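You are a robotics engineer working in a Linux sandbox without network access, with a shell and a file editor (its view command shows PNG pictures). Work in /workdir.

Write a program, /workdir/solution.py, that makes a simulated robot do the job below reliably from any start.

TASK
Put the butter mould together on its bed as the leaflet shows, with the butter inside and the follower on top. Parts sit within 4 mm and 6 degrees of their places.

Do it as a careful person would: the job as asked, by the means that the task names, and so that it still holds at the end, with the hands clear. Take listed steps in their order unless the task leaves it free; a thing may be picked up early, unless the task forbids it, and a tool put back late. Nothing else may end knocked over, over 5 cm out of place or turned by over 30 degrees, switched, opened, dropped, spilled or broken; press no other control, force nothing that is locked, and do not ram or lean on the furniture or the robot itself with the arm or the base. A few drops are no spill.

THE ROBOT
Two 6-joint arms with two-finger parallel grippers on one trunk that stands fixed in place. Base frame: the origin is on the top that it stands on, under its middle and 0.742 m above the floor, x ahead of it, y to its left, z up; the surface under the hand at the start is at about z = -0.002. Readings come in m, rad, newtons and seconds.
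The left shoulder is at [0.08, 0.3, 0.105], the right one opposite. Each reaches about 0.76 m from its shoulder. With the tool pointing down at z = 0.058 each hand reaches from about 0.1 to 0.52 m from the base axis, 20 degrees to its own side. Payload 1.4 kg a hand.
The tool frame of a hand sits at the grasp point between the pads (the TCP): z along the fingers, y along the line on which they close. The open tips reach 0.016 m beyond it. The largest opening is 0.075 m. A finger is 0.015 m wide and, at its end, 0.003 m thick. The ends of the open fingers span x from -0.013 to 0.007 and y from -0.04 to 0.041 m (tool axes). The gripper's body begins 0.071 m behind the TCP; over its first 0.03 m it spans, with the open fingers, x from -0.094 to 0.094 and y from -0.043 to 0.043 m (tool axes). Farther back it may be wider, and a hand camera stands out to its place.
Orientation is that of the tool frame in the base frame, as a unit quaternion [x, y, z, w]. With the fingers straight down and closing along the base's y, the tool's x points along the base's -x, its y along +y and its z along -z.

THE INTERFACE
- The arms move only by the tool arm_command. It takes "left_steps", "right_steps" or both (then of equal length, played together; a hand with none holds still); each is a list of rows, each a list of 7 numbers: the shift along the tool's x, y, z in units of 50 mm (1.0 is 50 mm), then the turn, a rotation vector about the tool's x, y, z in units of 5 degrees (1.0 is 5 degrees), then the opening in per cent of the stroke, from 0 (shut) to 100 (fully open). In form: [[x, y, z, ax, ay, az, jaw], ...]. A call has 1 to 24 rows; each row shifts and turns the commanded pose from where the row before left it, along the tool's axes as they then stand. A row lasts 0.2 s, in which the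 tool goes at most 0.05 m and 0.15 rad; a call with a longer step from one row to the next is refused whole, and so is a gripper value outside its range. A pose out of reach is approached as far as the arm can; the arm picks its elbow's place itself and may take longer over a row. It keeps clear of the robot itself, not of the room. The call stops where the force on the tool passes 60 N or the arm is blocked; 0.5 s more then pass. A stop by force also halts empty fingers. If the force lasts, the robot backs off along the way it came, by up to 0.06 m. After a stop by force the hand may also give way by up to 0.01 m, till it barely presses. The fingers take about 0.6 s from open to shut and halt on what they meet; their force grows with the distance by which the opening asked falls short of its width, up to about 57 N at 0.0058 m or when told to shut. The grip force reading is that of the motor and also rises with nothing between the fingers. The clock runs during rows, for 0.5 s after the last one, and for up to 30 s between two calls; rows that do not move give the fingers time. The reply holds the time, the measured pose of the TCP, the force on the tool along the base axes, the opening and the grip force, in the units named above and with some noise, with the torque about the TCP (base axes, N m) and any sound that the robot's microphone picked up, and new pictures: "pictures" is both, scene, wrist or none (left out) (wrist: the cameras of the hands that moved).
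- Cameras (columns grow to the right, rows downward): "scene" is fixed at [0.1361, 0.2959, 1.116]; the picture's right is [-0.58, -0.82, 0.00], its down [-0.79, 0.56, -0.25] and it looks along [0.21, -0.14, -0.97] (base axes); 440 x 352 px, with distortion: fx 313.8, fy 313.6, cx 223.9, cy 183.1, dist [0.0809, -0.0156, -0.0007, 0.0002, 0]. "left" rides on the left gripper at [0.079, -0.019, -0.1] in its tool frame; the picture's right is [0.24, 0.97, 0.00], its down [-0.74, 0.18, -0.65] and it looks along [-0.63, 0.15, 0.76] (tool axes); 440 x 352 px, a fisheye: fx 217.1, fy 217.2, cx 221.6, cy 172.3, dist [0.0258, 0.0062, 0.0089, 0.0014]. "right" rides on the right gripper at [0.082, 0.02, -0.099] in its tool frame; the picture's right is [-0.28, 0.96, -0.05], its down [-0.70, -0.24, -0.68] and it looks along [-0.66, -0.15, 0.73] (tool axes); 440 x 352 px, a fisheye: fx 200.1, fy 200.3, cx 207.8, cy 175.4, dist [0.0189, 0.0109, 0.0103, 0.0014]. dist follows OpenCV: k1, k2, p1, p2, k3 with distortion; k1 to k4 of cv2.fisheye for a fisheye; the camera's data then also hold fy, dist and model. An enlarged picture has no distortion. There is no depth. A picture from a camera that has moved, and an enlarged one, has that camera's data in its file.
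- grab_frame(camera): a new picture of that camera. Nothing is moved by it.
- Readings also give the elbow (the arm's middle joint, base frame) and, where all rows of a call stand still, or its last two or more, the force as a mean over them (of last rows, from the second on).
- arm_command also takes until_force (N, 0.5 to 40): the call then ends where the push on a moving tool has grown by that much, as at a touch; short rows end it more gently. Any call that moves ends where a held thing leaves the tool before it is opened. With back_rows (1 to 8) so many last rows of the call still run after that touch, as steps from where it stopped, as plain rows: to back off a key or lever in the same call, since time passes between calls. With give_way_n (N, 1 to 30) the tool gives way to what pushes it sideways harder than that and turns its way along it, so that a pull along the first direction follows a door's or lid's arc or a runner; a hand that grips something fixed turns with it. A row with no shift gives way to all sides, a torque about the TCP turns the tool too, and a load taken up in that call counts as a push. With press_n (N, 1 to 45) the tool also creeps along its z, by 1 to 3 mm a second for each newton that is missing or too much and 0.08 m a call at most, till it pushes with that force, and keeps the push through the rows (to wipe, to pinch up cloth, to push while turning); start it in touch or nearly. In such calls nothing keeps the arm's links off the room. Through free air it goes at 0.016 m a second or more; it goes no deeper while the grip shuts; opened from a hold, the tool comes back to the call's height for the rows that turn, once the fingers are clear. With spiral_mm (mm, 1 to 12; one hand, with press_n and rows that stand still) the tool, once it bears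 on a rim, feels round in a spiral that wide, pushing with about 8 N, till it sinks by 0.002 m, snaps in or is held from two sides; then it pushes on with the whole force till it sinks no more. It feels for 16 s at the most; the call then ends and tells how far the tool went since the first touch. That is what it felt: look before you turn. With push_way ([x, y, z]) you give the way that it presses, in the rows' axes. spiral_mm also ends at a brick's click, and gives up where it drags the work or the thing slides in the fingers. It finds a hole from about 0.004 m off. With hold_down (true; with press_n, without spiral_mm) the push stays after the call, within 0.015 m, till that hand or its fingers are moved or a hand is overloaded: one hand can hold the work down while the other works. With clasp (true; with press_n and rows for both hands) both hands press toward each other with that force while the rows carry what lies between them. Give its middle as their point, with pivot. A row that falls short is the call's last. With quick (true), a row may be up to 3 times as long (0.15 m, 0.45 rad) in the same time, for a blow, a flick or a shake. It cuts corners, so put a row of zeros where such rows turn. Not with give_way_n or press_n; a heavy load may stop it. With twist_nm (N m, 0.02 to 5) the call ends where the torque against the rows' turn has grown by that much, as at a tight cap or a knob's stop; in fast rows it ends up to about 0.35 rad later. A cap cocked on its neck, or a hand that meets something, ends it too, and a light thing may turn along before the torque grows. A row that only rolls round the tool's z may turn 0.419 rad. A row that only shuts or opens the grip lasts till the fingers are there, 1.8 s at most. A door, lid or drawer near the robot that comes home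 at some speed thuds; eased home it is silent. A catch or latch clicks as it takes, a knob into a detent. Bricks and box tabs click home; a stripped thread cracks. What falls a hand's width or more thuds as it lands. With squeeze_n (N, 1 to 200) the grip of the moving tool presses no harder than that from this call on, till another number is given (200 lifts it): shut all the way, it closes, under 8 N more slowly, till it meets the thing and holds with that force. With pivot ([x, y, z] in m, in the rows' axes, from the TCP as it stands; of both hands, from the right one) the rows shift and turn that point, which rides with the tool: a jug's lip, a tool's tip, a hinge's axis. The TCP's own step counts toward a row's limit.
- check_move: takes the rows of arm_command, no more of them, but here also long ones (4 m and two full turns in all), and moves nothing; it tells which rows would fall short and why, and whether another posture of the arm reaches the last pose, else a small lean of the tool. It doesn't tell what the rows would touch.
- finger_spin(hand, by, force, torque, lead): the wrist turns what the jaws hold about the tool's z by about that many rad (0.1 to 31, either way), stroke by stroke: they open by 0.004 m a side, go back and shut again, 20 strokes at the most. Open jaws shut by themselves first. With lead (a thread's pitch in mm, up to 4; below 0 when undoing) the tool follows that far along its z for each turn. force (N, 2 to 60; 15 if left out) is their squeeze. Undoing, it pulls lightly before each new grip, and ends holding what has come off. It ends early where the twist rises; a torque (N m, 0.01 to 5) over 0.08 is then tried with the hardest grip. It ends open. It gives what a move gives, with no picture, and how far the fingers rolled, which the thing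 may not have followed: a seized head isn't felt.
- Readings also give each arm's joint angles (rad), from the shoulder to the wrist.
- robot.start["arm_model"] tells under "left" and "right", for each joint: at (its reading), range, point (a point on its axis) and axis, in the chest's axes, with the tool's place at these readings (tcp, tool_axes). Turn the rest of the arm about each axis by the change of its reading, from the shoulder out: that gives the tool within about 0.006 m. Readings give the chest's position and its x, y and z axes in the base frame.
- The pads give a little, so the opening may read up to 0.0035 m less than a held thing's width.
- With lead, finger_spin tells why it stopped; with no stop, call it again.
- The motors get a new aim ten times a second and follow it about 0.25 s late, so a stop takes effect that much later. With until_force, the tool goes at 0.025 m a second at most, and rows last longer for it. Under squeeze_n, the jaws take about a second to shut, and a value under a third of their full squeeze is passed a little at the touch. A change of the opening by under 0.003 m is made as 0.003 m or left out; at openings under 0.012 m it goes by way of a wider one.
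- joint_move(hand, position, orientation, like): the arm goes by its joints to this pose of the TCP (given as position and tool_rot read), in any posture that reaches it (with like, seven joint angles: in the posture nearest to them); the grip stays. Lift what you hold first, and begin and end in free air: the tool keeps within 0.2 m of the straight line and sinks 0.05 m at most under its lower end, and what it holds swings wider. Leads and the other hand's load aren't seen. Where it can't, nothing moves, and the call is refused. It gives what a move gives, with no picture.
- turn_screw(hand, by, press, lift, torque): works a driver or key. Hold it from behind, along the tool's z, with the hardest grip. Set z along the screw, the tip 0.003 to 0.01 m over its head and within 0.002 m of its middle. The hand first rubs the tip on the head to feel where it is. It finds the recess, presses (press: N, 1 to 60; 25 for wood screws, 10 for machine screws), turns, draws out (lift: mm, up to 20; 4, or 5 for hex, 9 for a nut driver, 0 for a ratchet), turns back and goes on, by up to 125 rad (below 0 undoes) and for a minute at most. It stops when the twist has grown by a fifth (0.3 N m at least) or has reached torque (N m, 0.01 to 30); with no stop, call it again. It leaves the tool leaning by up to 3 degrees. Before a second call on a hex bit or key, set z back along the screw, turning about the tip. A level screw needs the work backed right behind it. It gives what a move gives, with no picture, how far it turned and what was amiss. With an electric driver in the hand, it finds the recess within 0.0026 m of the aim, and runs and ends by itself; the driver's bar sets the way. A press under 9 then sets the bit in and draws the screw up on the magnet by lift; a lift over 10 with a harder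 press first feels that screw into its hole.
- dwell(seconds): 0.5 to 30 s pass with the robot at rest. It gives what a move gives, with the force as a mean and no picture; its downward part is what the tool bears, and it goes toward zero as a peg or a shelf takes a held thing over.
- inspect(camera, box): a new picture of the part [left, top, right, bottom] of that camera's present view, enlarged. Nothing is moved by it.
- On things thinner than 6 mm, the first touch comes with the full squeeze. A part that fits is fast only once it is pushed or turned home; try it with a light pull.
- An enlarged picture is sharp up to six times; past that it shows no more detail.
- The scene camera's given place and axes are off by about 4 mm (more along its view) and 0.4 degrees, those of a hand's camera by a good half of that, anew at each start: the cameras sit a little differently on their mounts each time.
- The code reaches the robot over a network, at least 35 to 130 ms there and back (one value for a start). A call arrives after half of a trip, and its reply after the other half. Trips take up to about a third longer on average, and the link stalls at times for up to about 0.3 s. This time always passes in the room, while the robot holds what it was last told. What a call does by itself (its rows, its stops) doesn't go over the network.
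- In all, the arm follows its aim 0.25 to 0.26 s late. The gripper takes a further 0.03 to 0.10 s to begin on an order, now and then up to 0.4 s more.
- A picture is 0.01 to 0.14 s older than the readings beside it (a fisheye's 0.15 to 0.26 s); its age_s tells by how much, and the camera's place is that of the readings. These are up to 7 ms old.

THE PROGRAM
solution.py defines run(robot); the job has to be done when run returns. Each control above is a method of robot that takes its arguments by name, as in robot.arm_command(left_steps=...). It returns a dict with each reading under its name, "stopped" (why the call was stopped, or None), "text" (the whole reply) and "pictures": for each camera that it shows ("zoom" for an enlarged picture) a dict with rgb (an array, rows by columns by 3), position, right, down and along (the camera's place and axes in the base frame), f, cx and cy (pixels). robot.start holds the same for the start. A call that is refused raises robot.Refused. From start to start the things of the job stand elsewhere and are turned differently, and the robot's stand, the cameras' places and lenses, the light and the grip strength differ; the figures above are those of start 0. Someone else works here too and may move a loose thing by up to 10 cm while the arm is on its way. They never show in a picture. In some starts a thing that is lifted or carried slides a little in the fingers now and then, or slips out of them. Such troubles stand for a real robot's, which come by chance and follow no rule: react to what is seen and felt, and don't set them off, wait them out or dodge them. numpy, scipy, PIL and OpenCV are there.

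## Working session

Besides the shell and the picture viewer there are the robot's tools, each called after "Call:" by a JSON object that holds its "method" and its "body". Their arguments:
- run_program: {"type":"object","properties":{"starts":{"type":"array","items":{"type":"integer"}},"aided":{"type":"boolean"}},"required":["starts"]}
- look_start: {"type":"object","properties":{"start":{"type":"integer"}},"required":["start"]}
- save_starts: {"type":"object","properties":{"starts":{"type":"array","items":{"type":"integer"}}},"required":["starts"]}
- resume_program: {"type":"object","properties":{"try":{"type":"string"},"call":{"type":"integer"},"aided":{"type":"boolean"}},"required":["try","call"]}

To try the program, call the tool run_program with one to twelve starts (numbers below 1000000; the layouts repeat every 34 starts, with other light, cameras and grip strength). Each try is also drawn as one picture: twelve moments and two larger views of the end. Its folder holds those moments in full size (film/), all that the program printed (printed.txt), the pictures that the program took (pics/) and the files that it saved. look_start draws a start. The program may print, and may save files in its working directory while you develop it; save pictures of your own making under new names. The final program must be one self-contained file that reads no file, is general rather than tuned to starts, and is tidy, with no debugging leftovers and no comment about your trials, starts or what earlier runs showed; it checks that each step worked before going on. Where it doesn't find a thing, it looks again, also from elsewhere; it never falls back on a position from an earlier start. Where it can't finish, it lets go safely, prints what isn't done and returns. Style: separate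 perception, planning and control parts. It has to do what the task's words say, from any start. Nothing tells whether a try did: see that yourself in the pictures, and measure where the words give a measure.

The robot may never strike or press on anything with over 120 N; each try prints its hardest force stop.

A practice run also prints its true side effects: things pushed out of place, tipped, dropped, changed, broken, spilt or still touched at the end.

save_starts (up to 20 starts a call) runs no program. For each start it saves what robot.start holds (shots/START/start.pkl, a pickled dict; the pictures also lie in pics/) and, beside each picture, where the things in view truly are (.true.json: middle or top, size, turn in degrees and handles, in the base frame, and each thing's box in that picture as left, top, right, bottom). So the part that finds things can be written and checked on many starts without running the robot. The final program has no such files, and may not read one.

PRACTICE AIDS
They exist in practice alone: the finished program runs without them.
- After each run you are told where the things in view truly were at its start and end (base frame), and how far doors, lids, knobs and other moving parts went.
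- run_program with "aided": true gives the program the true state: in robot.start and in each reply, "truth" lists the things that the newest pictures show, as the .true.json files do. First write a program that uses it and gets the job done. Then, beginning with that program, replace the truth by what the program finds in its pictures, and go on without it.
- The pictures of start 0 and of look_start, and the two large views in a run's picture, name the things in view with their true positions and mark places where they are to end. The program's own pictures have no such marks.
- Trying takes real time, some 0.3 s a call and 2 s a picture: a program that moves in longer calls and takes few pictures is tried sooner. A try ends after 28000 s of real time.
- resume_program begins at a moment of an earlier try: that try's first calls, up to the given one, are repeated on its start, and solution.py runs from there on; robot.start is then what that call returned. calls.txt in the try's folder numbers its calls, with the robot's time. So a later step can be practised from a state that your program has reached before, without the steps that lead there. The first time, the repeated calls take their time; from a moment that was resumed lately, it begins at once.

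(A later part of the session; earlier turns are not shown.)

```bash
cd /workdir && wc -l src/*.py dev/*.py
```

```text
  173 src/a_head.py
  175 src/b_shapes.py
  202 src/c_kit.py
  254 src/d_vision.py
  171 src/e_search.py
  294 src/f_scene.py
   34 dev/ba.py
   35 dev/basic.py
   10 dev/cal2.py
   27 dev/det.py
   29 dev/e1.py
   36 dev/e2.py
   35 dev/e3.py
   51 dev/fingers.py
   17 dev/lib.py
   35 dev/pshapes.py
   29 dev/rect.py
   33 dev/stat.py
 1640 total
```

```bash
cd /workdir && cat src/a_head.py src/b_shapes.py src/c_kit.py
```

```text
"""Assembles the butter mould: sides, ends, tie bars, pins, butter, follower.

The file has five parts: geometry and models, perception, planning, control, and the job itself.
Poses are 4x4 matrices, lengths are metres and angles radians unless a name says otherwise.
"""
import itertools

import cv2
import numpy as np
from scipy import ndimage, optimize
from scipy.spatial import ConvexHull
from scipy.spatial.transform import Rotation

cv2.setNumThreads(1)

MM = 0.001
DEG = np.pi / 180
UP = np.array([0.0, 0.0, 1.0])
HANDS = ("left", "right")


class Trouble(Exception):
    """A step did not work."""


# ======================================================================================
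# Geometry
# ======================================================================================

def unit(v):
    v = np.asarray(v, float)
    return v / np.maximum(np.linalg.norm(v, axis=-1, keepdims=True), 1e-12)


def norm(v):
    return np.linalg.norm(v, axis=-1)


def wrap(angle):
    return (angle + np.pi) % (2 * np.pi) - np.pi


def pose(rotation=None, position=(0, 0, 0)):
    out = np.eye(4)
    if rotation is not None:
        out[:3, :3] = rotation
    out[:3, 3] = position
    return out


def shift(x=0.0, y=0.0, z=0.0):
    return pose(None, (x, y, z))


def turn(x=0.0, y=0.0, z=0.0):
    return pose(cv2.Rodrigues(np.array([x, y, z], float))[0])


def inverse(t):
    out = np.zeros_like(t)
    back = np.swapaxes(t[..., :3, :3], -1, -2)
    out[..., :3, :3] = back
    out[..., :3, 3] = -np.einsum("...ij,...j->...i", back, t[..., :3, 3])
    out[..., 3, 3] = 1
    return out


def apply(t, points):
    return np.asarray(points, float) @ t[:3, :3].T + t[:3, 3]


def rotvec(rotation):
    return Rotation.from_matrix(rotation[..., :3, :3]).as_rotvec()


def nudged(t, twist):
    """The pose shifted by twist[:3] and turned by twist[3:] in its own axes."""
    return t @ shift(*twist[:3]) @ turn(*twist[3:])


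def twist_between(a, b):
    """The twist for which nudged(a, twist) is b."""
    step = inverse(a) @ b
    return np.concatenate([step[..., :3, 3], rotvec(step)], axis=-1)


def blend(a, b, share):
    return nudged(a, twist_between(a, b) * share)


def carry(t):
    """The matrix that turns a twist of the pose t into the same motion of the frame it is given in."""
    out = np.zeros((6, 6))
    out[:3, :3] = out[3:, 3:] = t[:3, :3]
    out[:3, 3:] = np.cross(t[:3, 3], t[:3, :3].T).T
    return out


def heading(t):
    return np.arctan2(t[1, 0], t[0, 0])


def lean(t):
    """The angle between the pose's z axis and the vertical."""
    return np.arccos(np.clip(t[2, 2], -1, 1))


def axis_turns(axis, angles):
    """Rotation matrices about the x (0), y (1) or z (2) axis."""
    i, j = (axis + 1) % 3, (axis + 2) % 3
    out = np.zeros(np.shape(angles) + (3, 3))
    out[..., axis, axis] = 1
    out[..., i, i] = out[..., j, j] = np.cos(angles)
    out[..., j, i] = np.sin(angles)
    out[..., i, j] = -np.sin(angles)
    return out


class Kinematics:
    """One arm. Its joints are swing, shoulder, elbow, wrist pitch, wrist yaw and roll."""

    SHOULDER_OUT, SHOULDER_HEIGHT = 0.02, 0.105
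    UPPER, FORE, FORE_BEND, WRIST = 0.264, 0.25224, 0.24017, 0.074
    TOOL = np.array([0.0441, 0.0, 0.16625])
    LOW = np.array([-2.58, -1.535, 0.30, -1.535, -1.535, -2.059])
    HIGH = np.array([2.58, 2.059, 3.05, 1.535, 1.535, 2.059])

    def __init__(self, hand):
        self.side = 1 if hand == "left" else -1
        self.foot = np.array([0.06, 0.3 * self.side, 0.0])

    def chain(self, q):
        """Shoulder, elbow, wrist pitch and wrist yaw points, and the tool pose."""
        q = np.asarray(q, float)
        out = np.stack([np.cos(q[..., 0]), np.sin(q[..., 0]), 0 * q[..., 0]], -1)
        points = [self.foot + self.SHOULDER_OUT * out + self.SHOULDER_HEIGHT * UP]
        pitch = q[..., 1] + q[..., 2] + q[..., 3]
        links = ((self.UPPER, q[..., 1]), (self.FORE, q[..., 1] + q[..., 2] - self.FORE_BEND), (self.WRIST, pitch))
        for length, angle in links:
            points.append(points[-1] + length * (np.sin(angle)[..., None] * out + np.cos(angle)[..., None] * UP))
        tool = np.zeros(q.shape[:-1] + (4, 4))
        tool[..., :3, :3] = (axis_turns(2, q[..., 0]) @ axis_turns(1, pitch)
                             @ axis_turns(0, q[..., 4]) @ axis_turns(2, q[..., 5]))
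        tool[..., :3, 3] = points[-1] + tool[..., :3, :3] @ self.TOOL
        tool[..., 3, 3] = 1
        return np.stack(points, -2), tool

    def forward(self, q):
        return self.chain(q)[1]

    def jacobian(self, q):
        """The tool's twist for a turn of each joint, as columns."""
        return twist_between(self.forward(q), self.forward(q + 1e-5 * np.eye(6))).T / 1e-5

    def solve(self, tool):
        """Joint angles for tool poses; margin() tells whether the arm can take them."""
        wrist = tool[..., :3, 3] - tool[..., :3, :3] @ self.TOOL - self.foot
        swing = np.arctan2(wrist[..., 1], wrist[..., 0])
        r = axis_turns(2, -swing) @ tool[..., :3, :3]
        pitch = np.arctan2(r[..., 0, 2], r[..., 2, 2]) % (2 * np.pi)
        yaw = -np.arcsin(np.clip(r[..., 1, 2], -1, 1))
        roll = np.arctan2(r[..., 1, 0], r[..., 1, 1])
        out = norm(wrist[..., :2]) - self.SHOULDER_OUT - self.WRIST * np.sin(pitch)
        up = wrist[..., 2] - self.SHOULDER_HEIGHT - self.WRIST * np.cos(pitch)
        cosine = (out ** 2 + up ** 2 - self.UPPER ** 2 - self.FORE ** 2) / (2 * self.UPPER * self.FORE)
        bend = np.arccos(np.clip(cosine, -1, 1)) - np.maximum(cosine - 1, 0)
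        shoulder = np.arctan2(out, up) - np.arctan2(self.FORE * np.sin(bend), self.UPPER + self.FORE * np.cos(bend))
        elbow = bend + self.FORE_BEND
        return np.stack([swing, shoulder, elbow, pitch - shoulder - elbow, yaw, roll], -1)

    def margin(self, q):
        """The angle left to the nearest joint limit; negative where out of reach."""
        return np.minimum(q - self.LOW, self.HIGH - q).min(-1)


# ======================================================================================
# Models of the things
# ======================================================================================

TABLE, WALNUT, MAPLE, TEAK, BRASS, BUTTER, BEECH, WHITE, HOLE, ROBOT = range(10)
TINTS, TINT_SPREADS = np.array([       # counted from the table's tint
    [(0.0, 0.0, 0.0), (0.3, 0.055, 0.028)], [(-0.5, 0.3, 0.16), (0.33, 0.2, 0.09)],
    [(-0.15, 0.53, 0.03), (0.4, 0.2, 0.1)], [(-0.55, 0.55, 0.19), (0.4, 0.27, 0.12)],
    [(-0.35, 0.7, -0.07), (0.45, 0.35, 0.1)], [(0.35, 0.44, -0.16), (0.25, 0.2, 0.07)],
    [(0.0, 0.46, 0.04), (0.35, 0.16, 0.09)], [(0.5, -0.1, -0.03), (0.2, 0.12, 0.06)],
    [(-1.2, 0.0, 0.05), (0.4, 0.2, 0.1)], [(-0.8, -0.35, -0.03), (0.4, 0.2, 0.1)]], np.float32).transpose(1, 0, 2)
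TINT_AXES = np.array([(0.25, 0.35, 0.15), (0.95, 0.07, -0.87), (0.825, -1.2, 0.375)], np.float32)


def tint(rgb):
    """Lightness, warmth and redness; their differences do not depend on exposure or colour cast."""
    return np.log(np.asarray(rgb, np.float32) + 10) @ TINT_AXES.T


class Shape:
    """Convex solids, given in mm, with sample points along the edges that a camera can see."""

    def __init__(self, scale=1.0, spacing=1.5):
        self.mm, self.spacing = scale * MM, spacing
        self.hulls, self.materials, self.planes, self.lines, self.blocks = [], [], [], [], []

    def line(self, a, b, radius=(0, 0), outward=(0, 0, 0), hand=0, crease=False):
        """An edge. With a radius it is the outline of a rounded part, on one hand of its core."""
        a, b = np.array(a, float), np.array(b, float)
        count = max(1, int(norm(b - a) / self.spacing))
        for share in (np.arange(count) + 0.5) / count:
            self.lines.append([*(a + share * (b - a)), *unit(b - a), radius[0] + share * (radius[1] - radius[0]),
                               *outward, hand, crease])

    def ring(self, x, y, z, radius):
        for a in np.linspace(0, 2 * np.pi, int(2 * np.pi * radius / self.spacing) + 4, endpoint=False):
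            c, s = np.cos(a), np.sin(a)
            self.lines.append([x + radius * c, y + radius * s, z, -s, c, 0, 0, 0, 0, 0, 0, 0])

    def solid(self, points, material, edges=True):
        hull = ConvexHull(np.array(points, float))
        self.hulls.append(hull.points[hull.vertices] * self.mm)
        self.materials.append(material)
        self.planes.append(np.unique(hull.equations.round(5), axis=0))
        for i, j in [(i, j) for i, near in enumerate(hull.neighbors) for j in near if edges and i < j]:
            if hull.equations[i, :3] @ hull.equations[j, :3] < 0.8:
                self.line(*hull.points[np.intersect1d(hull.simplices[i], hull.simplices[j])], crease=True)

    def box(self, spans, material, cuts=(), edges=True):
        """A box given by its three spans, less the boxes in cuts."""
        pieces = [np.array(spans, float)]
        for cut in np.array(cuts, float):
            left = []
            for piece in pieces:
                if (piece[:, 0] >= cut[:, 1]).any() or (piece[:, 1] <= cut[:, 0]).any():
                    left.append(piece)
                    continue
                for axis, end in itertools.product((1, 0, 2), (0, 1)):
                    if piece[axis, 0] < cut[axis, end] < piece[axis, 1]:
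                        left.append(piece.copy())
                        left[-1][axis, 1 - end] = piece[axis, end] = cut[axis, end]
            pieces = left
        for piece in pieces:
            self.solid(list(itertools.product(*piece)), material, edges)

    def rounded_box(self, spans, radius, material):
        core = np.array(spans, float) + (radius, -radius)
        corners = np.array(list(itertools.product(*core)))
        signs = np.array(list(itertools.product((-1, 1), repeat=3)))
        self.solid(np.concatenate([corners + signs * way * radius for way in np.eye(3)]), material, False)
        for i, j in itertools.combinations(range(8), 2):
            if signs[i] @ signs[j] == 1:
                for hand in (-1, 0, 1):
                    self.line(corners[i], corners[j], (radius, radius), unit(signs[i] + signs[j]), hand)

    def turned(self, profile, material, x=0.0, y=0.0, rings=()):
        """A convex round part on an upright axis, from its (height, radius) profile."""
        angles = np.arange(12) * np.pi / 6
        self.solid([(x + r * np.cos(a), y + r * np.sin(a), z) for z, r in profile for a in angles], material, False)
        for (z0, r0), (z1, r1) in zip(profile, profile[1:]):
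            for hand in (-1, 1) if abs(z1 - z0) > 3 else ():
                self.line((x, y, z0), (x, y, z1), (r0, r1), hand=hand)
        for i in rings:
            self.ring(x, y, *profile[i])

    def hole(self, x, y, z, radius):
        self.turned([(z - 1, radius), (z + 0.05, radius)], HOLE, x, y, rings=[1])

    def finish(self, *blocks):
        """Packs the shape for use; blocks are the boxes that a hand has to keep off."""
        rows = np.array(self.lines, float).reshape(-1, 12)
        rows = rows[np.unique((rows[:, [0, 1, 2, 10]] * (1, 1, 1, 9) / self.spacing * 1.5).round(), axis=0,
                              return_index=True)[1]]
        across = unit(np.cross(rows[:, 3:6], (0.21, 0.47, 0.86)))
        filled = 0
        for a in np.arange(8) * np.pi / 4:
            probe = rows[:, :3] + 0.3 * (np.cos(a) * across + np.sin(a) * np.cross(rows[:, 3:6], across))
            filled = filled + np.any([(probe @ p[:, :3].T + p[:, 3]).max(1, initial=-9) < 0 for p in self.planes], 0)
        rows = rows[(rows[:, 11] == 0) | ((filled != 4) & (filled != 8))]
        self.cores, self.tangents, self.radii = rows[:, :3] * self.mm, rows[:, 3:6], rows[:, 6] * self.mm
        self.outwards, self.hands = rows[:, 7:10], rows[:, 10]
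        self.owners = np.concatenate([np.full(len(p), i) for i, p in enumerate(self.planes)])
        self.planes = np.concatenate(self.planes) * (1, 1, 1, self.mm) + (0, 0, 0, 0.02 * MM)
        self.materials = np.array(self.materials)
        self.corners = np.concatenate(self.hulls)
        self.centre = (self.corners.min(0) + self.corners.max(0)) / 2
        self.radius = norm(self.corners - self.centre).max()
        self.blocks = np.array(blocks, float).reshape(-1, 3, 2) * self.mm
        return self

    def edges(self, eye):
        """Edge points and their directions as seen from a point, hidden ones included."""
        sight = unit(self.cores - eye)
        aside = unit(np.cross(self.tangents, sight)) * self.hands[:, None]
        bevel = norm(self.outwards) > 0
        facing = np.where(self.hands == 0, -(sight * self.outwards).sum(1) - 0.1, (aside * self.outwards).sum(1))
        keep = ~bevel | (facing > 0.707)
        points = self.cores + self.radii[:, None] * np.where(self.hands[:, None] == 0, self.outwards, aside)
        return points[keep], self.tangents[keep]

    def cast(self, eye, rays):
        """For each ray, one over the length to its first hit (0 for none) and the material there."""
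        near, material = np.zeros(len(rays)), np.zeros(len(rays), int)
        to_centre = self.centre - eye
        aimed = np.flatnonzero(norm(np.cross(unit(rays), to_centre)) < self.radius)
        height = self.planes[:, :3] @ eye + self.planes[:, 3]
        front = height > 0
        solids = np.intersect1d(self.owners[front], self.owners[~front])
        if len(aimed) and len(solids):
            bounds = []
            for side, pick in ((front, np.minimum), (~front, np.maximum)):
                side = side & np.isin(self.owners, solids)
                slopes = (self.planes[side, :3] / -height[side, None]).astype(np.float32)
                bounds.append(pick.reduceat(slopes @ rays[aimed].T.astype(np.float32),
                                            np.searchsorted(self.owners[side], solids)))
            hits = np.where(bounds[0] > np.maximum(bounds[1], 0), bounds[0], 0)
            near[aimed], material[aimed] = hits.max(0), self.materials[solids[hits.argmax(0)]]
        return near, material


def about(centre, size):
    return centre - size / 2, centre + size / 2


class Frame:
    """A pose that rides on another one, or stands in the world; doubt is its covariance."""

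    def __init__(self, local=None, parent=None):
        self.local, self.parent = np.eye(4) if local is None else local, parent
        self.doubt = np.zeros((6, 6))

    @property
    def world(self):
        return self.local if self.parent is None else self.parent.world @ self.local

    def lineage(self):
        return [self] + (self.parent.lineage() if self.parent else [])

    def attach(self, parent):
        self.local = self.world if parent is None else inverse(parent.world) @ self.world
        self.parent = parent


class Body(Frame):
    """A shape at a pose."""

    def __init__(self, kind, shape, local=None, parent=None):
        super().__init__(local, parent)
        self.kind, self.shape = kind, shape

    @property
    def centre(self):
        return apply(self.world, self.shape.centre)


class Kit:
    """The mould's parts at one scale, and where they belong on the bed and in the holder.

    The bed's frame has its origin in the middle of the mould's floor, x along the grooves and
    y toward the pin holes. A part's origin is in the middle of its underside; a bar's lies under
    its head, with x toward the tip, and a pin's in its head, with z away from the tip.
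    """

    PIN_SLOPE = 7.5 * DEG

    def __init__(self, scale):
        self.scale, self.mm = scale, scale * MM
        spacings = dict(bed=2, holder=3, side=1.5, end=1.5, bar=1, pin=0.7, butter=2, follower=1.5, block=2)
        self.shapes = {kind: getattr(self, kind)(Shape(scale, spacing)) for kind, spacing in spacings.items()}

    def at(self, x=0.0, y=0.0, z=0.0, degrees=0.0):
        return shift(x * self.mm, y * self.mm, z * self.mm) @ turn(z=degrees * DEG)

    def body(self, kind, local=None, parent=None):
        return Body(kind, self.shapes[kind], local, parent)

    @staticmethod
    def bed(shape):
        plate = [about(0, 269.6), (-75, 80), (-22, 0)]
        shape.box(plate, WALNUT, [[about(0, 211.6), about(y, 17.2), (-8, 1)] for y in (-37, 37)])
        bolts = list(itertools.product((-122, 122), (-60, 65)))
        for x, y in bolts:
            shape.solid([(x + 5.6 * np.sin(a), y + 5.6 * np.cos(a), z)
                         for a in np.arange(6) * np.pi / 3 for z in (0, 4)], WHITE)
        for x in (-82, 82):
            shape.hole(x, 55, 0, 5.25)
        return shape.finish(plate, *[[about(x, 12), about(y, 12), (0, 4)] for x, y in bolts])

    @staticmethod
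    def holder(shape):
        plate = [about(0, 236), about(0, 156), (0, 18)]
        shape.box(plate, TEAK)
        return shape.finish(plate)

    @staticmethod
    def side(shape):
        board = [about(0, 210), about(0, 16), (0, 66)]
        mortises = [[about(x, 19.8), (-9, 9), (29.6, 44)] for x in (-82, 82)]
        dados = [[about(x, 13.4), (2, 9), (-1, 67)] for x in (-58, 58)]
        shape.box(board, MAPLE, mortises + dados)
        return shape.finish(board)

    @staticmethod
    def end(shape):
        board = [about(0, 68.4), about(0, 12), (0, 58)]
        shape.rounded_box(board, 1.3, MAPLE)
        return shape.finish(board)

    @staticmethod
    def bar(shape):
        head, shaft = [about(0, 24), about(0, 26), (0, 24)], [(12, 121), about(0, 17.9), (0, 12)]
        shape.rounded_box(head, 2.0, TEAK)
        shape.solid(list(itertools.product(*shaft)) + list(itertools.product([127], about(0, 12.4), (2.4, 9.6))), TEAK)
        shape.hole(113, 0, 12, 4.1)
        return shape.finish(head, [(12, 127), about(0, 18), (0, 12)])

    @staticmethod
    def pin(shape):
        shape.turned([(-8, 9), (6, 9), (8, 7)], BRASS, rings=[0, 1, 2])
        shape.turned([(-52, 2), (-46, 3.5), (-8, 3.5)], BRASS, rings=[0])
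        return shape.finish([about(0, 17), about(0, 17), (-8, 8)], [about(0, 7), about(0, 7), (-52, -8)])

    @staticmethod
    def butter(shape):
        pat = [about(0, 98), about(0, 53), (0, 46)]
        shape.rounded_box(pat, 5.0, BUTTER)
        return shape.finish(pat)

    @staticmethod
    def follower(shape):
        plate = [about(0, 100.8), about(0, 55.8), (0, 18)]
        shape.rounded_box(plate, 2.0, BEECH)
        shape.turned([(18, 10.5), (41, 10.5)], BEECH)
        shape.turned([(41, 13), (43, 15), (51, 15), (53, 13)], BEECH, rings=[1, 2])
        return shape.finish(plate, [about(0, 28), about(0, 28), (18, 53)])

    @staticmethod
    def block(shape):
        block = [about(0, 90), about(0, 44), about(0, 32)]
        shape.box(block, TEAK)
        return shape.finish(block)

    def in_holder(self):
        return [("side", self.at(0, 6, 5)), ("side", self.at(0, 56, 5)),
                ("end", self.at(-55, -56, 5)), ("end", self.at(55, -56, 5))]

    def rests(self, kind):
        """The ways in which a thing can lie on a level top, the usual one first."""
        quarter, half = turn(x=np.pi / 2), turn(x=np.pi)
        return {
            "bed": [self.at(z=22)],
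            "side": [self.at(), self.at(0, 33, 8) @ quarter, self.at(0, -33, 8) @ quarter.T],
            "end": [self.at(), self.at(0, 29, 6) @ quarter],
            "bar": [self.at(-50), self.at(-50, 9, 13) @ turn(y=2 * DEG) @ quarter,
                    self.at(-50, -9, 13) @ turn(y=2 * DEG) @ quarter.T, self.at(-50, 0, 25) @ turn(y=6 * DEG) @ half],
            "pin": [self.at(-15, 0, 10) @ turn(y=self.PIN_SLOPE - np.pi / 2), self.at(z=8) @ half],
            "butter": [self.at(), self.at(0, 23, 26.5) @ quarter],
            "block": [self.at(z=16), self.at(z=22) @ quarter, self.at(z=45) @ turn(y=np.pi / 2)],
        }.get(kind, [self.at()])


def leaflet_shape(scale):
    """A card that leans back, toward y; the hands keep off a flight of steps that covers it."""
    shape = Shape(scale, 6)
    shape.solid([(x, 192 * share + back, 265 * share) for x in about(0, 420) for share in (0, 1) for back in (0, 2)], WHITE)
    return shape.finish(*[[about(0, 440), (32 * k - 5, 215), (0, 47 * (k + 1))] for k in range(6)])


def robot_shape(*boxes):
    shape = Shape()
    for spans in boxes:
        shape.box(spans, ROBOT, edges=False)
    return shape.finish(*boxes)


class Figure:
    """The bulk of one arm: solids that hide things from a camera, and balls that keep it off them."""

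    FINGER = np.array([(16, -3, 7, 3), (-15, -29, 10, 7.5), (-37, -49, 12, 17), (-48, -66, 13, 22),
                       (-54, -90, 13, 24), (-71, -92, 13, 24)], float)     # z, least x, most x, thickness
    FINGER_EDGES = np.array([[(-1.4, -0.05, 15.8), (-5, -0.3, 13), (-16.1, -0.35, 0), (-33.9, 0.8, -20), (-48.9, 1.8, -37)],
                             [(6.2, 0.3, 15.9), (8.5, 2.0, 12), (7.7, 4.55, 0), (8.3, 7.1, -15), (8.1, 13.8, -30)]])
    PALM = robot_shape([(-100, 12), (-45, 45), (-92, -62)], [(-75, -13), (-31, 31), (-200, -92)])
    LINKS = [robot_shape([(-33, 33), (-38, 38), (-35, 295)]),
             robot_shape([(-92, -28), (-32, 32), (0, 280)], [(-92, 38), (-48, 48), (-38, 75)]),
             robot_shape([(-92, 36), (-38, 38), (-112, 35)])]
    CAMERA = robot_shape([(-16, 16), (-16, 16), (-20, 14)])

    def __init__(self, hand, mount):
        self.kin, self.mount = Kinematics(hand), mount
        self.fingers = {sign: self.finger(sign) for sign in (-1, 1)}
        self.gloves = {sign: self.glove(sign) for sign in (-1, 1)}
        self.stalk = Shape()
        ends = np.array([(-20, 0, -120), mount[:3, 3] / MM - (0, 0, 5)])
        self.stalk.solid([end + (0, y, z) for end in ends for y in (-7, 7) for z in (-7, 7)], ROBOT, False)
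        self.stalk.finish()

    @classmethod
    def finger(cls, sign):
        """The part of a finger by whose outline its own camera finds its place."""
        shape, edges = Shape(1.0, 1.0), cls.FINGER_EDGES * (1, sign, 1)
        shape.line(*edges[:, 0])
        for i in range(edges.shape[1] - 1):
            inner, outer = edges[:, i:i + 2]
            shape.solid([*inner, *outer, *(outer * (1, 0.1, 1))], ROBOT, False)
            shape.line(*inner)
            shape.line(*outer)
        return shape.finish()

    @classmethod
    def glove(cls, sign):
        shape = Shape()
        for upper, lower in zip(cls.FINGER, cls.FINGER[1:]):
            shape.solid([(x, sign * y, z + 0.5) for z, x0, x1, thick in (upper, lower)
                         for x in (x0 - 1, x1) for y in (-0.4, thick + 0.5)], ROBOT, False)
        return shape.finish()

    def link_poses(self, q):
        q = np.asarray(q, float)
        points = self.kin.chain(q)[0]
        out = np.zeros(q.shape[:-1] + (3, 4, 4))
        out[..., :3, :3] = axis_turns(2, q[..., :1]) @ axis_turns(1, np.cumsum(q[..., 1:4], -1))
        out[..., :3, 3], out[..., 3, 3] = points[..., [0, 1, 3], :], 1
        return out

    def hand_balls(self, opening):
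        """Centres (tool frame) and radii of balls that cover the hand, with some room to spare."""
        balls = []
        for z in (14.5, 10, 4, -4, -14, -26, -38, -50, -62):
            x0, x1, thick = (np.interp(-z, -self.FINGER[:, 0], self.FINGER[:, i]) for i in (1, 2, 3))
            r = thick / 2
            for x in np.linspace(x0 + r, x1 - r, int((x1 - x0) / max(thick, 9)) + 1):
                balls += [(x, sign * (opening / MM / 2 + r), z, r + (15 - z) * 0.07) for sign in (-1, 1)]
        balls += [(x, y, -80, 22) for x in (-84, -44, -4) for y in (-29, 0, 29)]
        balls += [(-50, 0, -112, 45), (-44, 0, -140, 40), (-44, 0, -170, 45)]
        camera = self.mount[:3, 3] / MM
        balls += [(*camera, 25), (*(0.65 * camera + (-7, 0, -45)), 14), (*(0.35 * camera + (-13, 0, -80)), 14)]
        return np.array(balls) * MM

    def arm_balls(self, q):
        """Centres (world) and radii of balls that cover upper arm, forearm and wrist."""
        local = np.array([(0, 0, 70, 45), (0, 0, 135, 42), (0, 0, 200, 42), (1, 0, 0, 58), (1, -55, 40, 55),
                          (1, -60, 110, 42), (1, -60, 175, 42), (2, 0, -74, 50), (2, -55, -55, 48), (2, -60, 0, 50)])
        poses = self.link_poses(q)[..., local[:, 0], :3, :]
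        centres = poses[..., 3] + (poses[..., 0] * local[:, 1:2] + poses[..., 2] * local[:, 2:3]) * MM
        return centres, local[:, 3] * MM


def robot_stand():
    """The arms' feet and the mast between them."""
    foot = robot_shape([(-40, 40), (-102, 102), (-10, 20)], [(-42, 52), (-45, 45), (0, 140)])
    mast = robot_shape([(-50, 50), (-50, 50), (-10, 70)], [(-40, 28), (-28, 28), (0, 130)])
    pole = robot_shape([(-22, 22), (-22, 22), (0, 750)])
    return [Body("robot", foot, shift(*Kinematics(hand).foot)) for hand in HANDS] + [
        Body("robot", mast), Body("robot", pole, shift(z=0.08) @ turn(y=-16 * DEG))]
```

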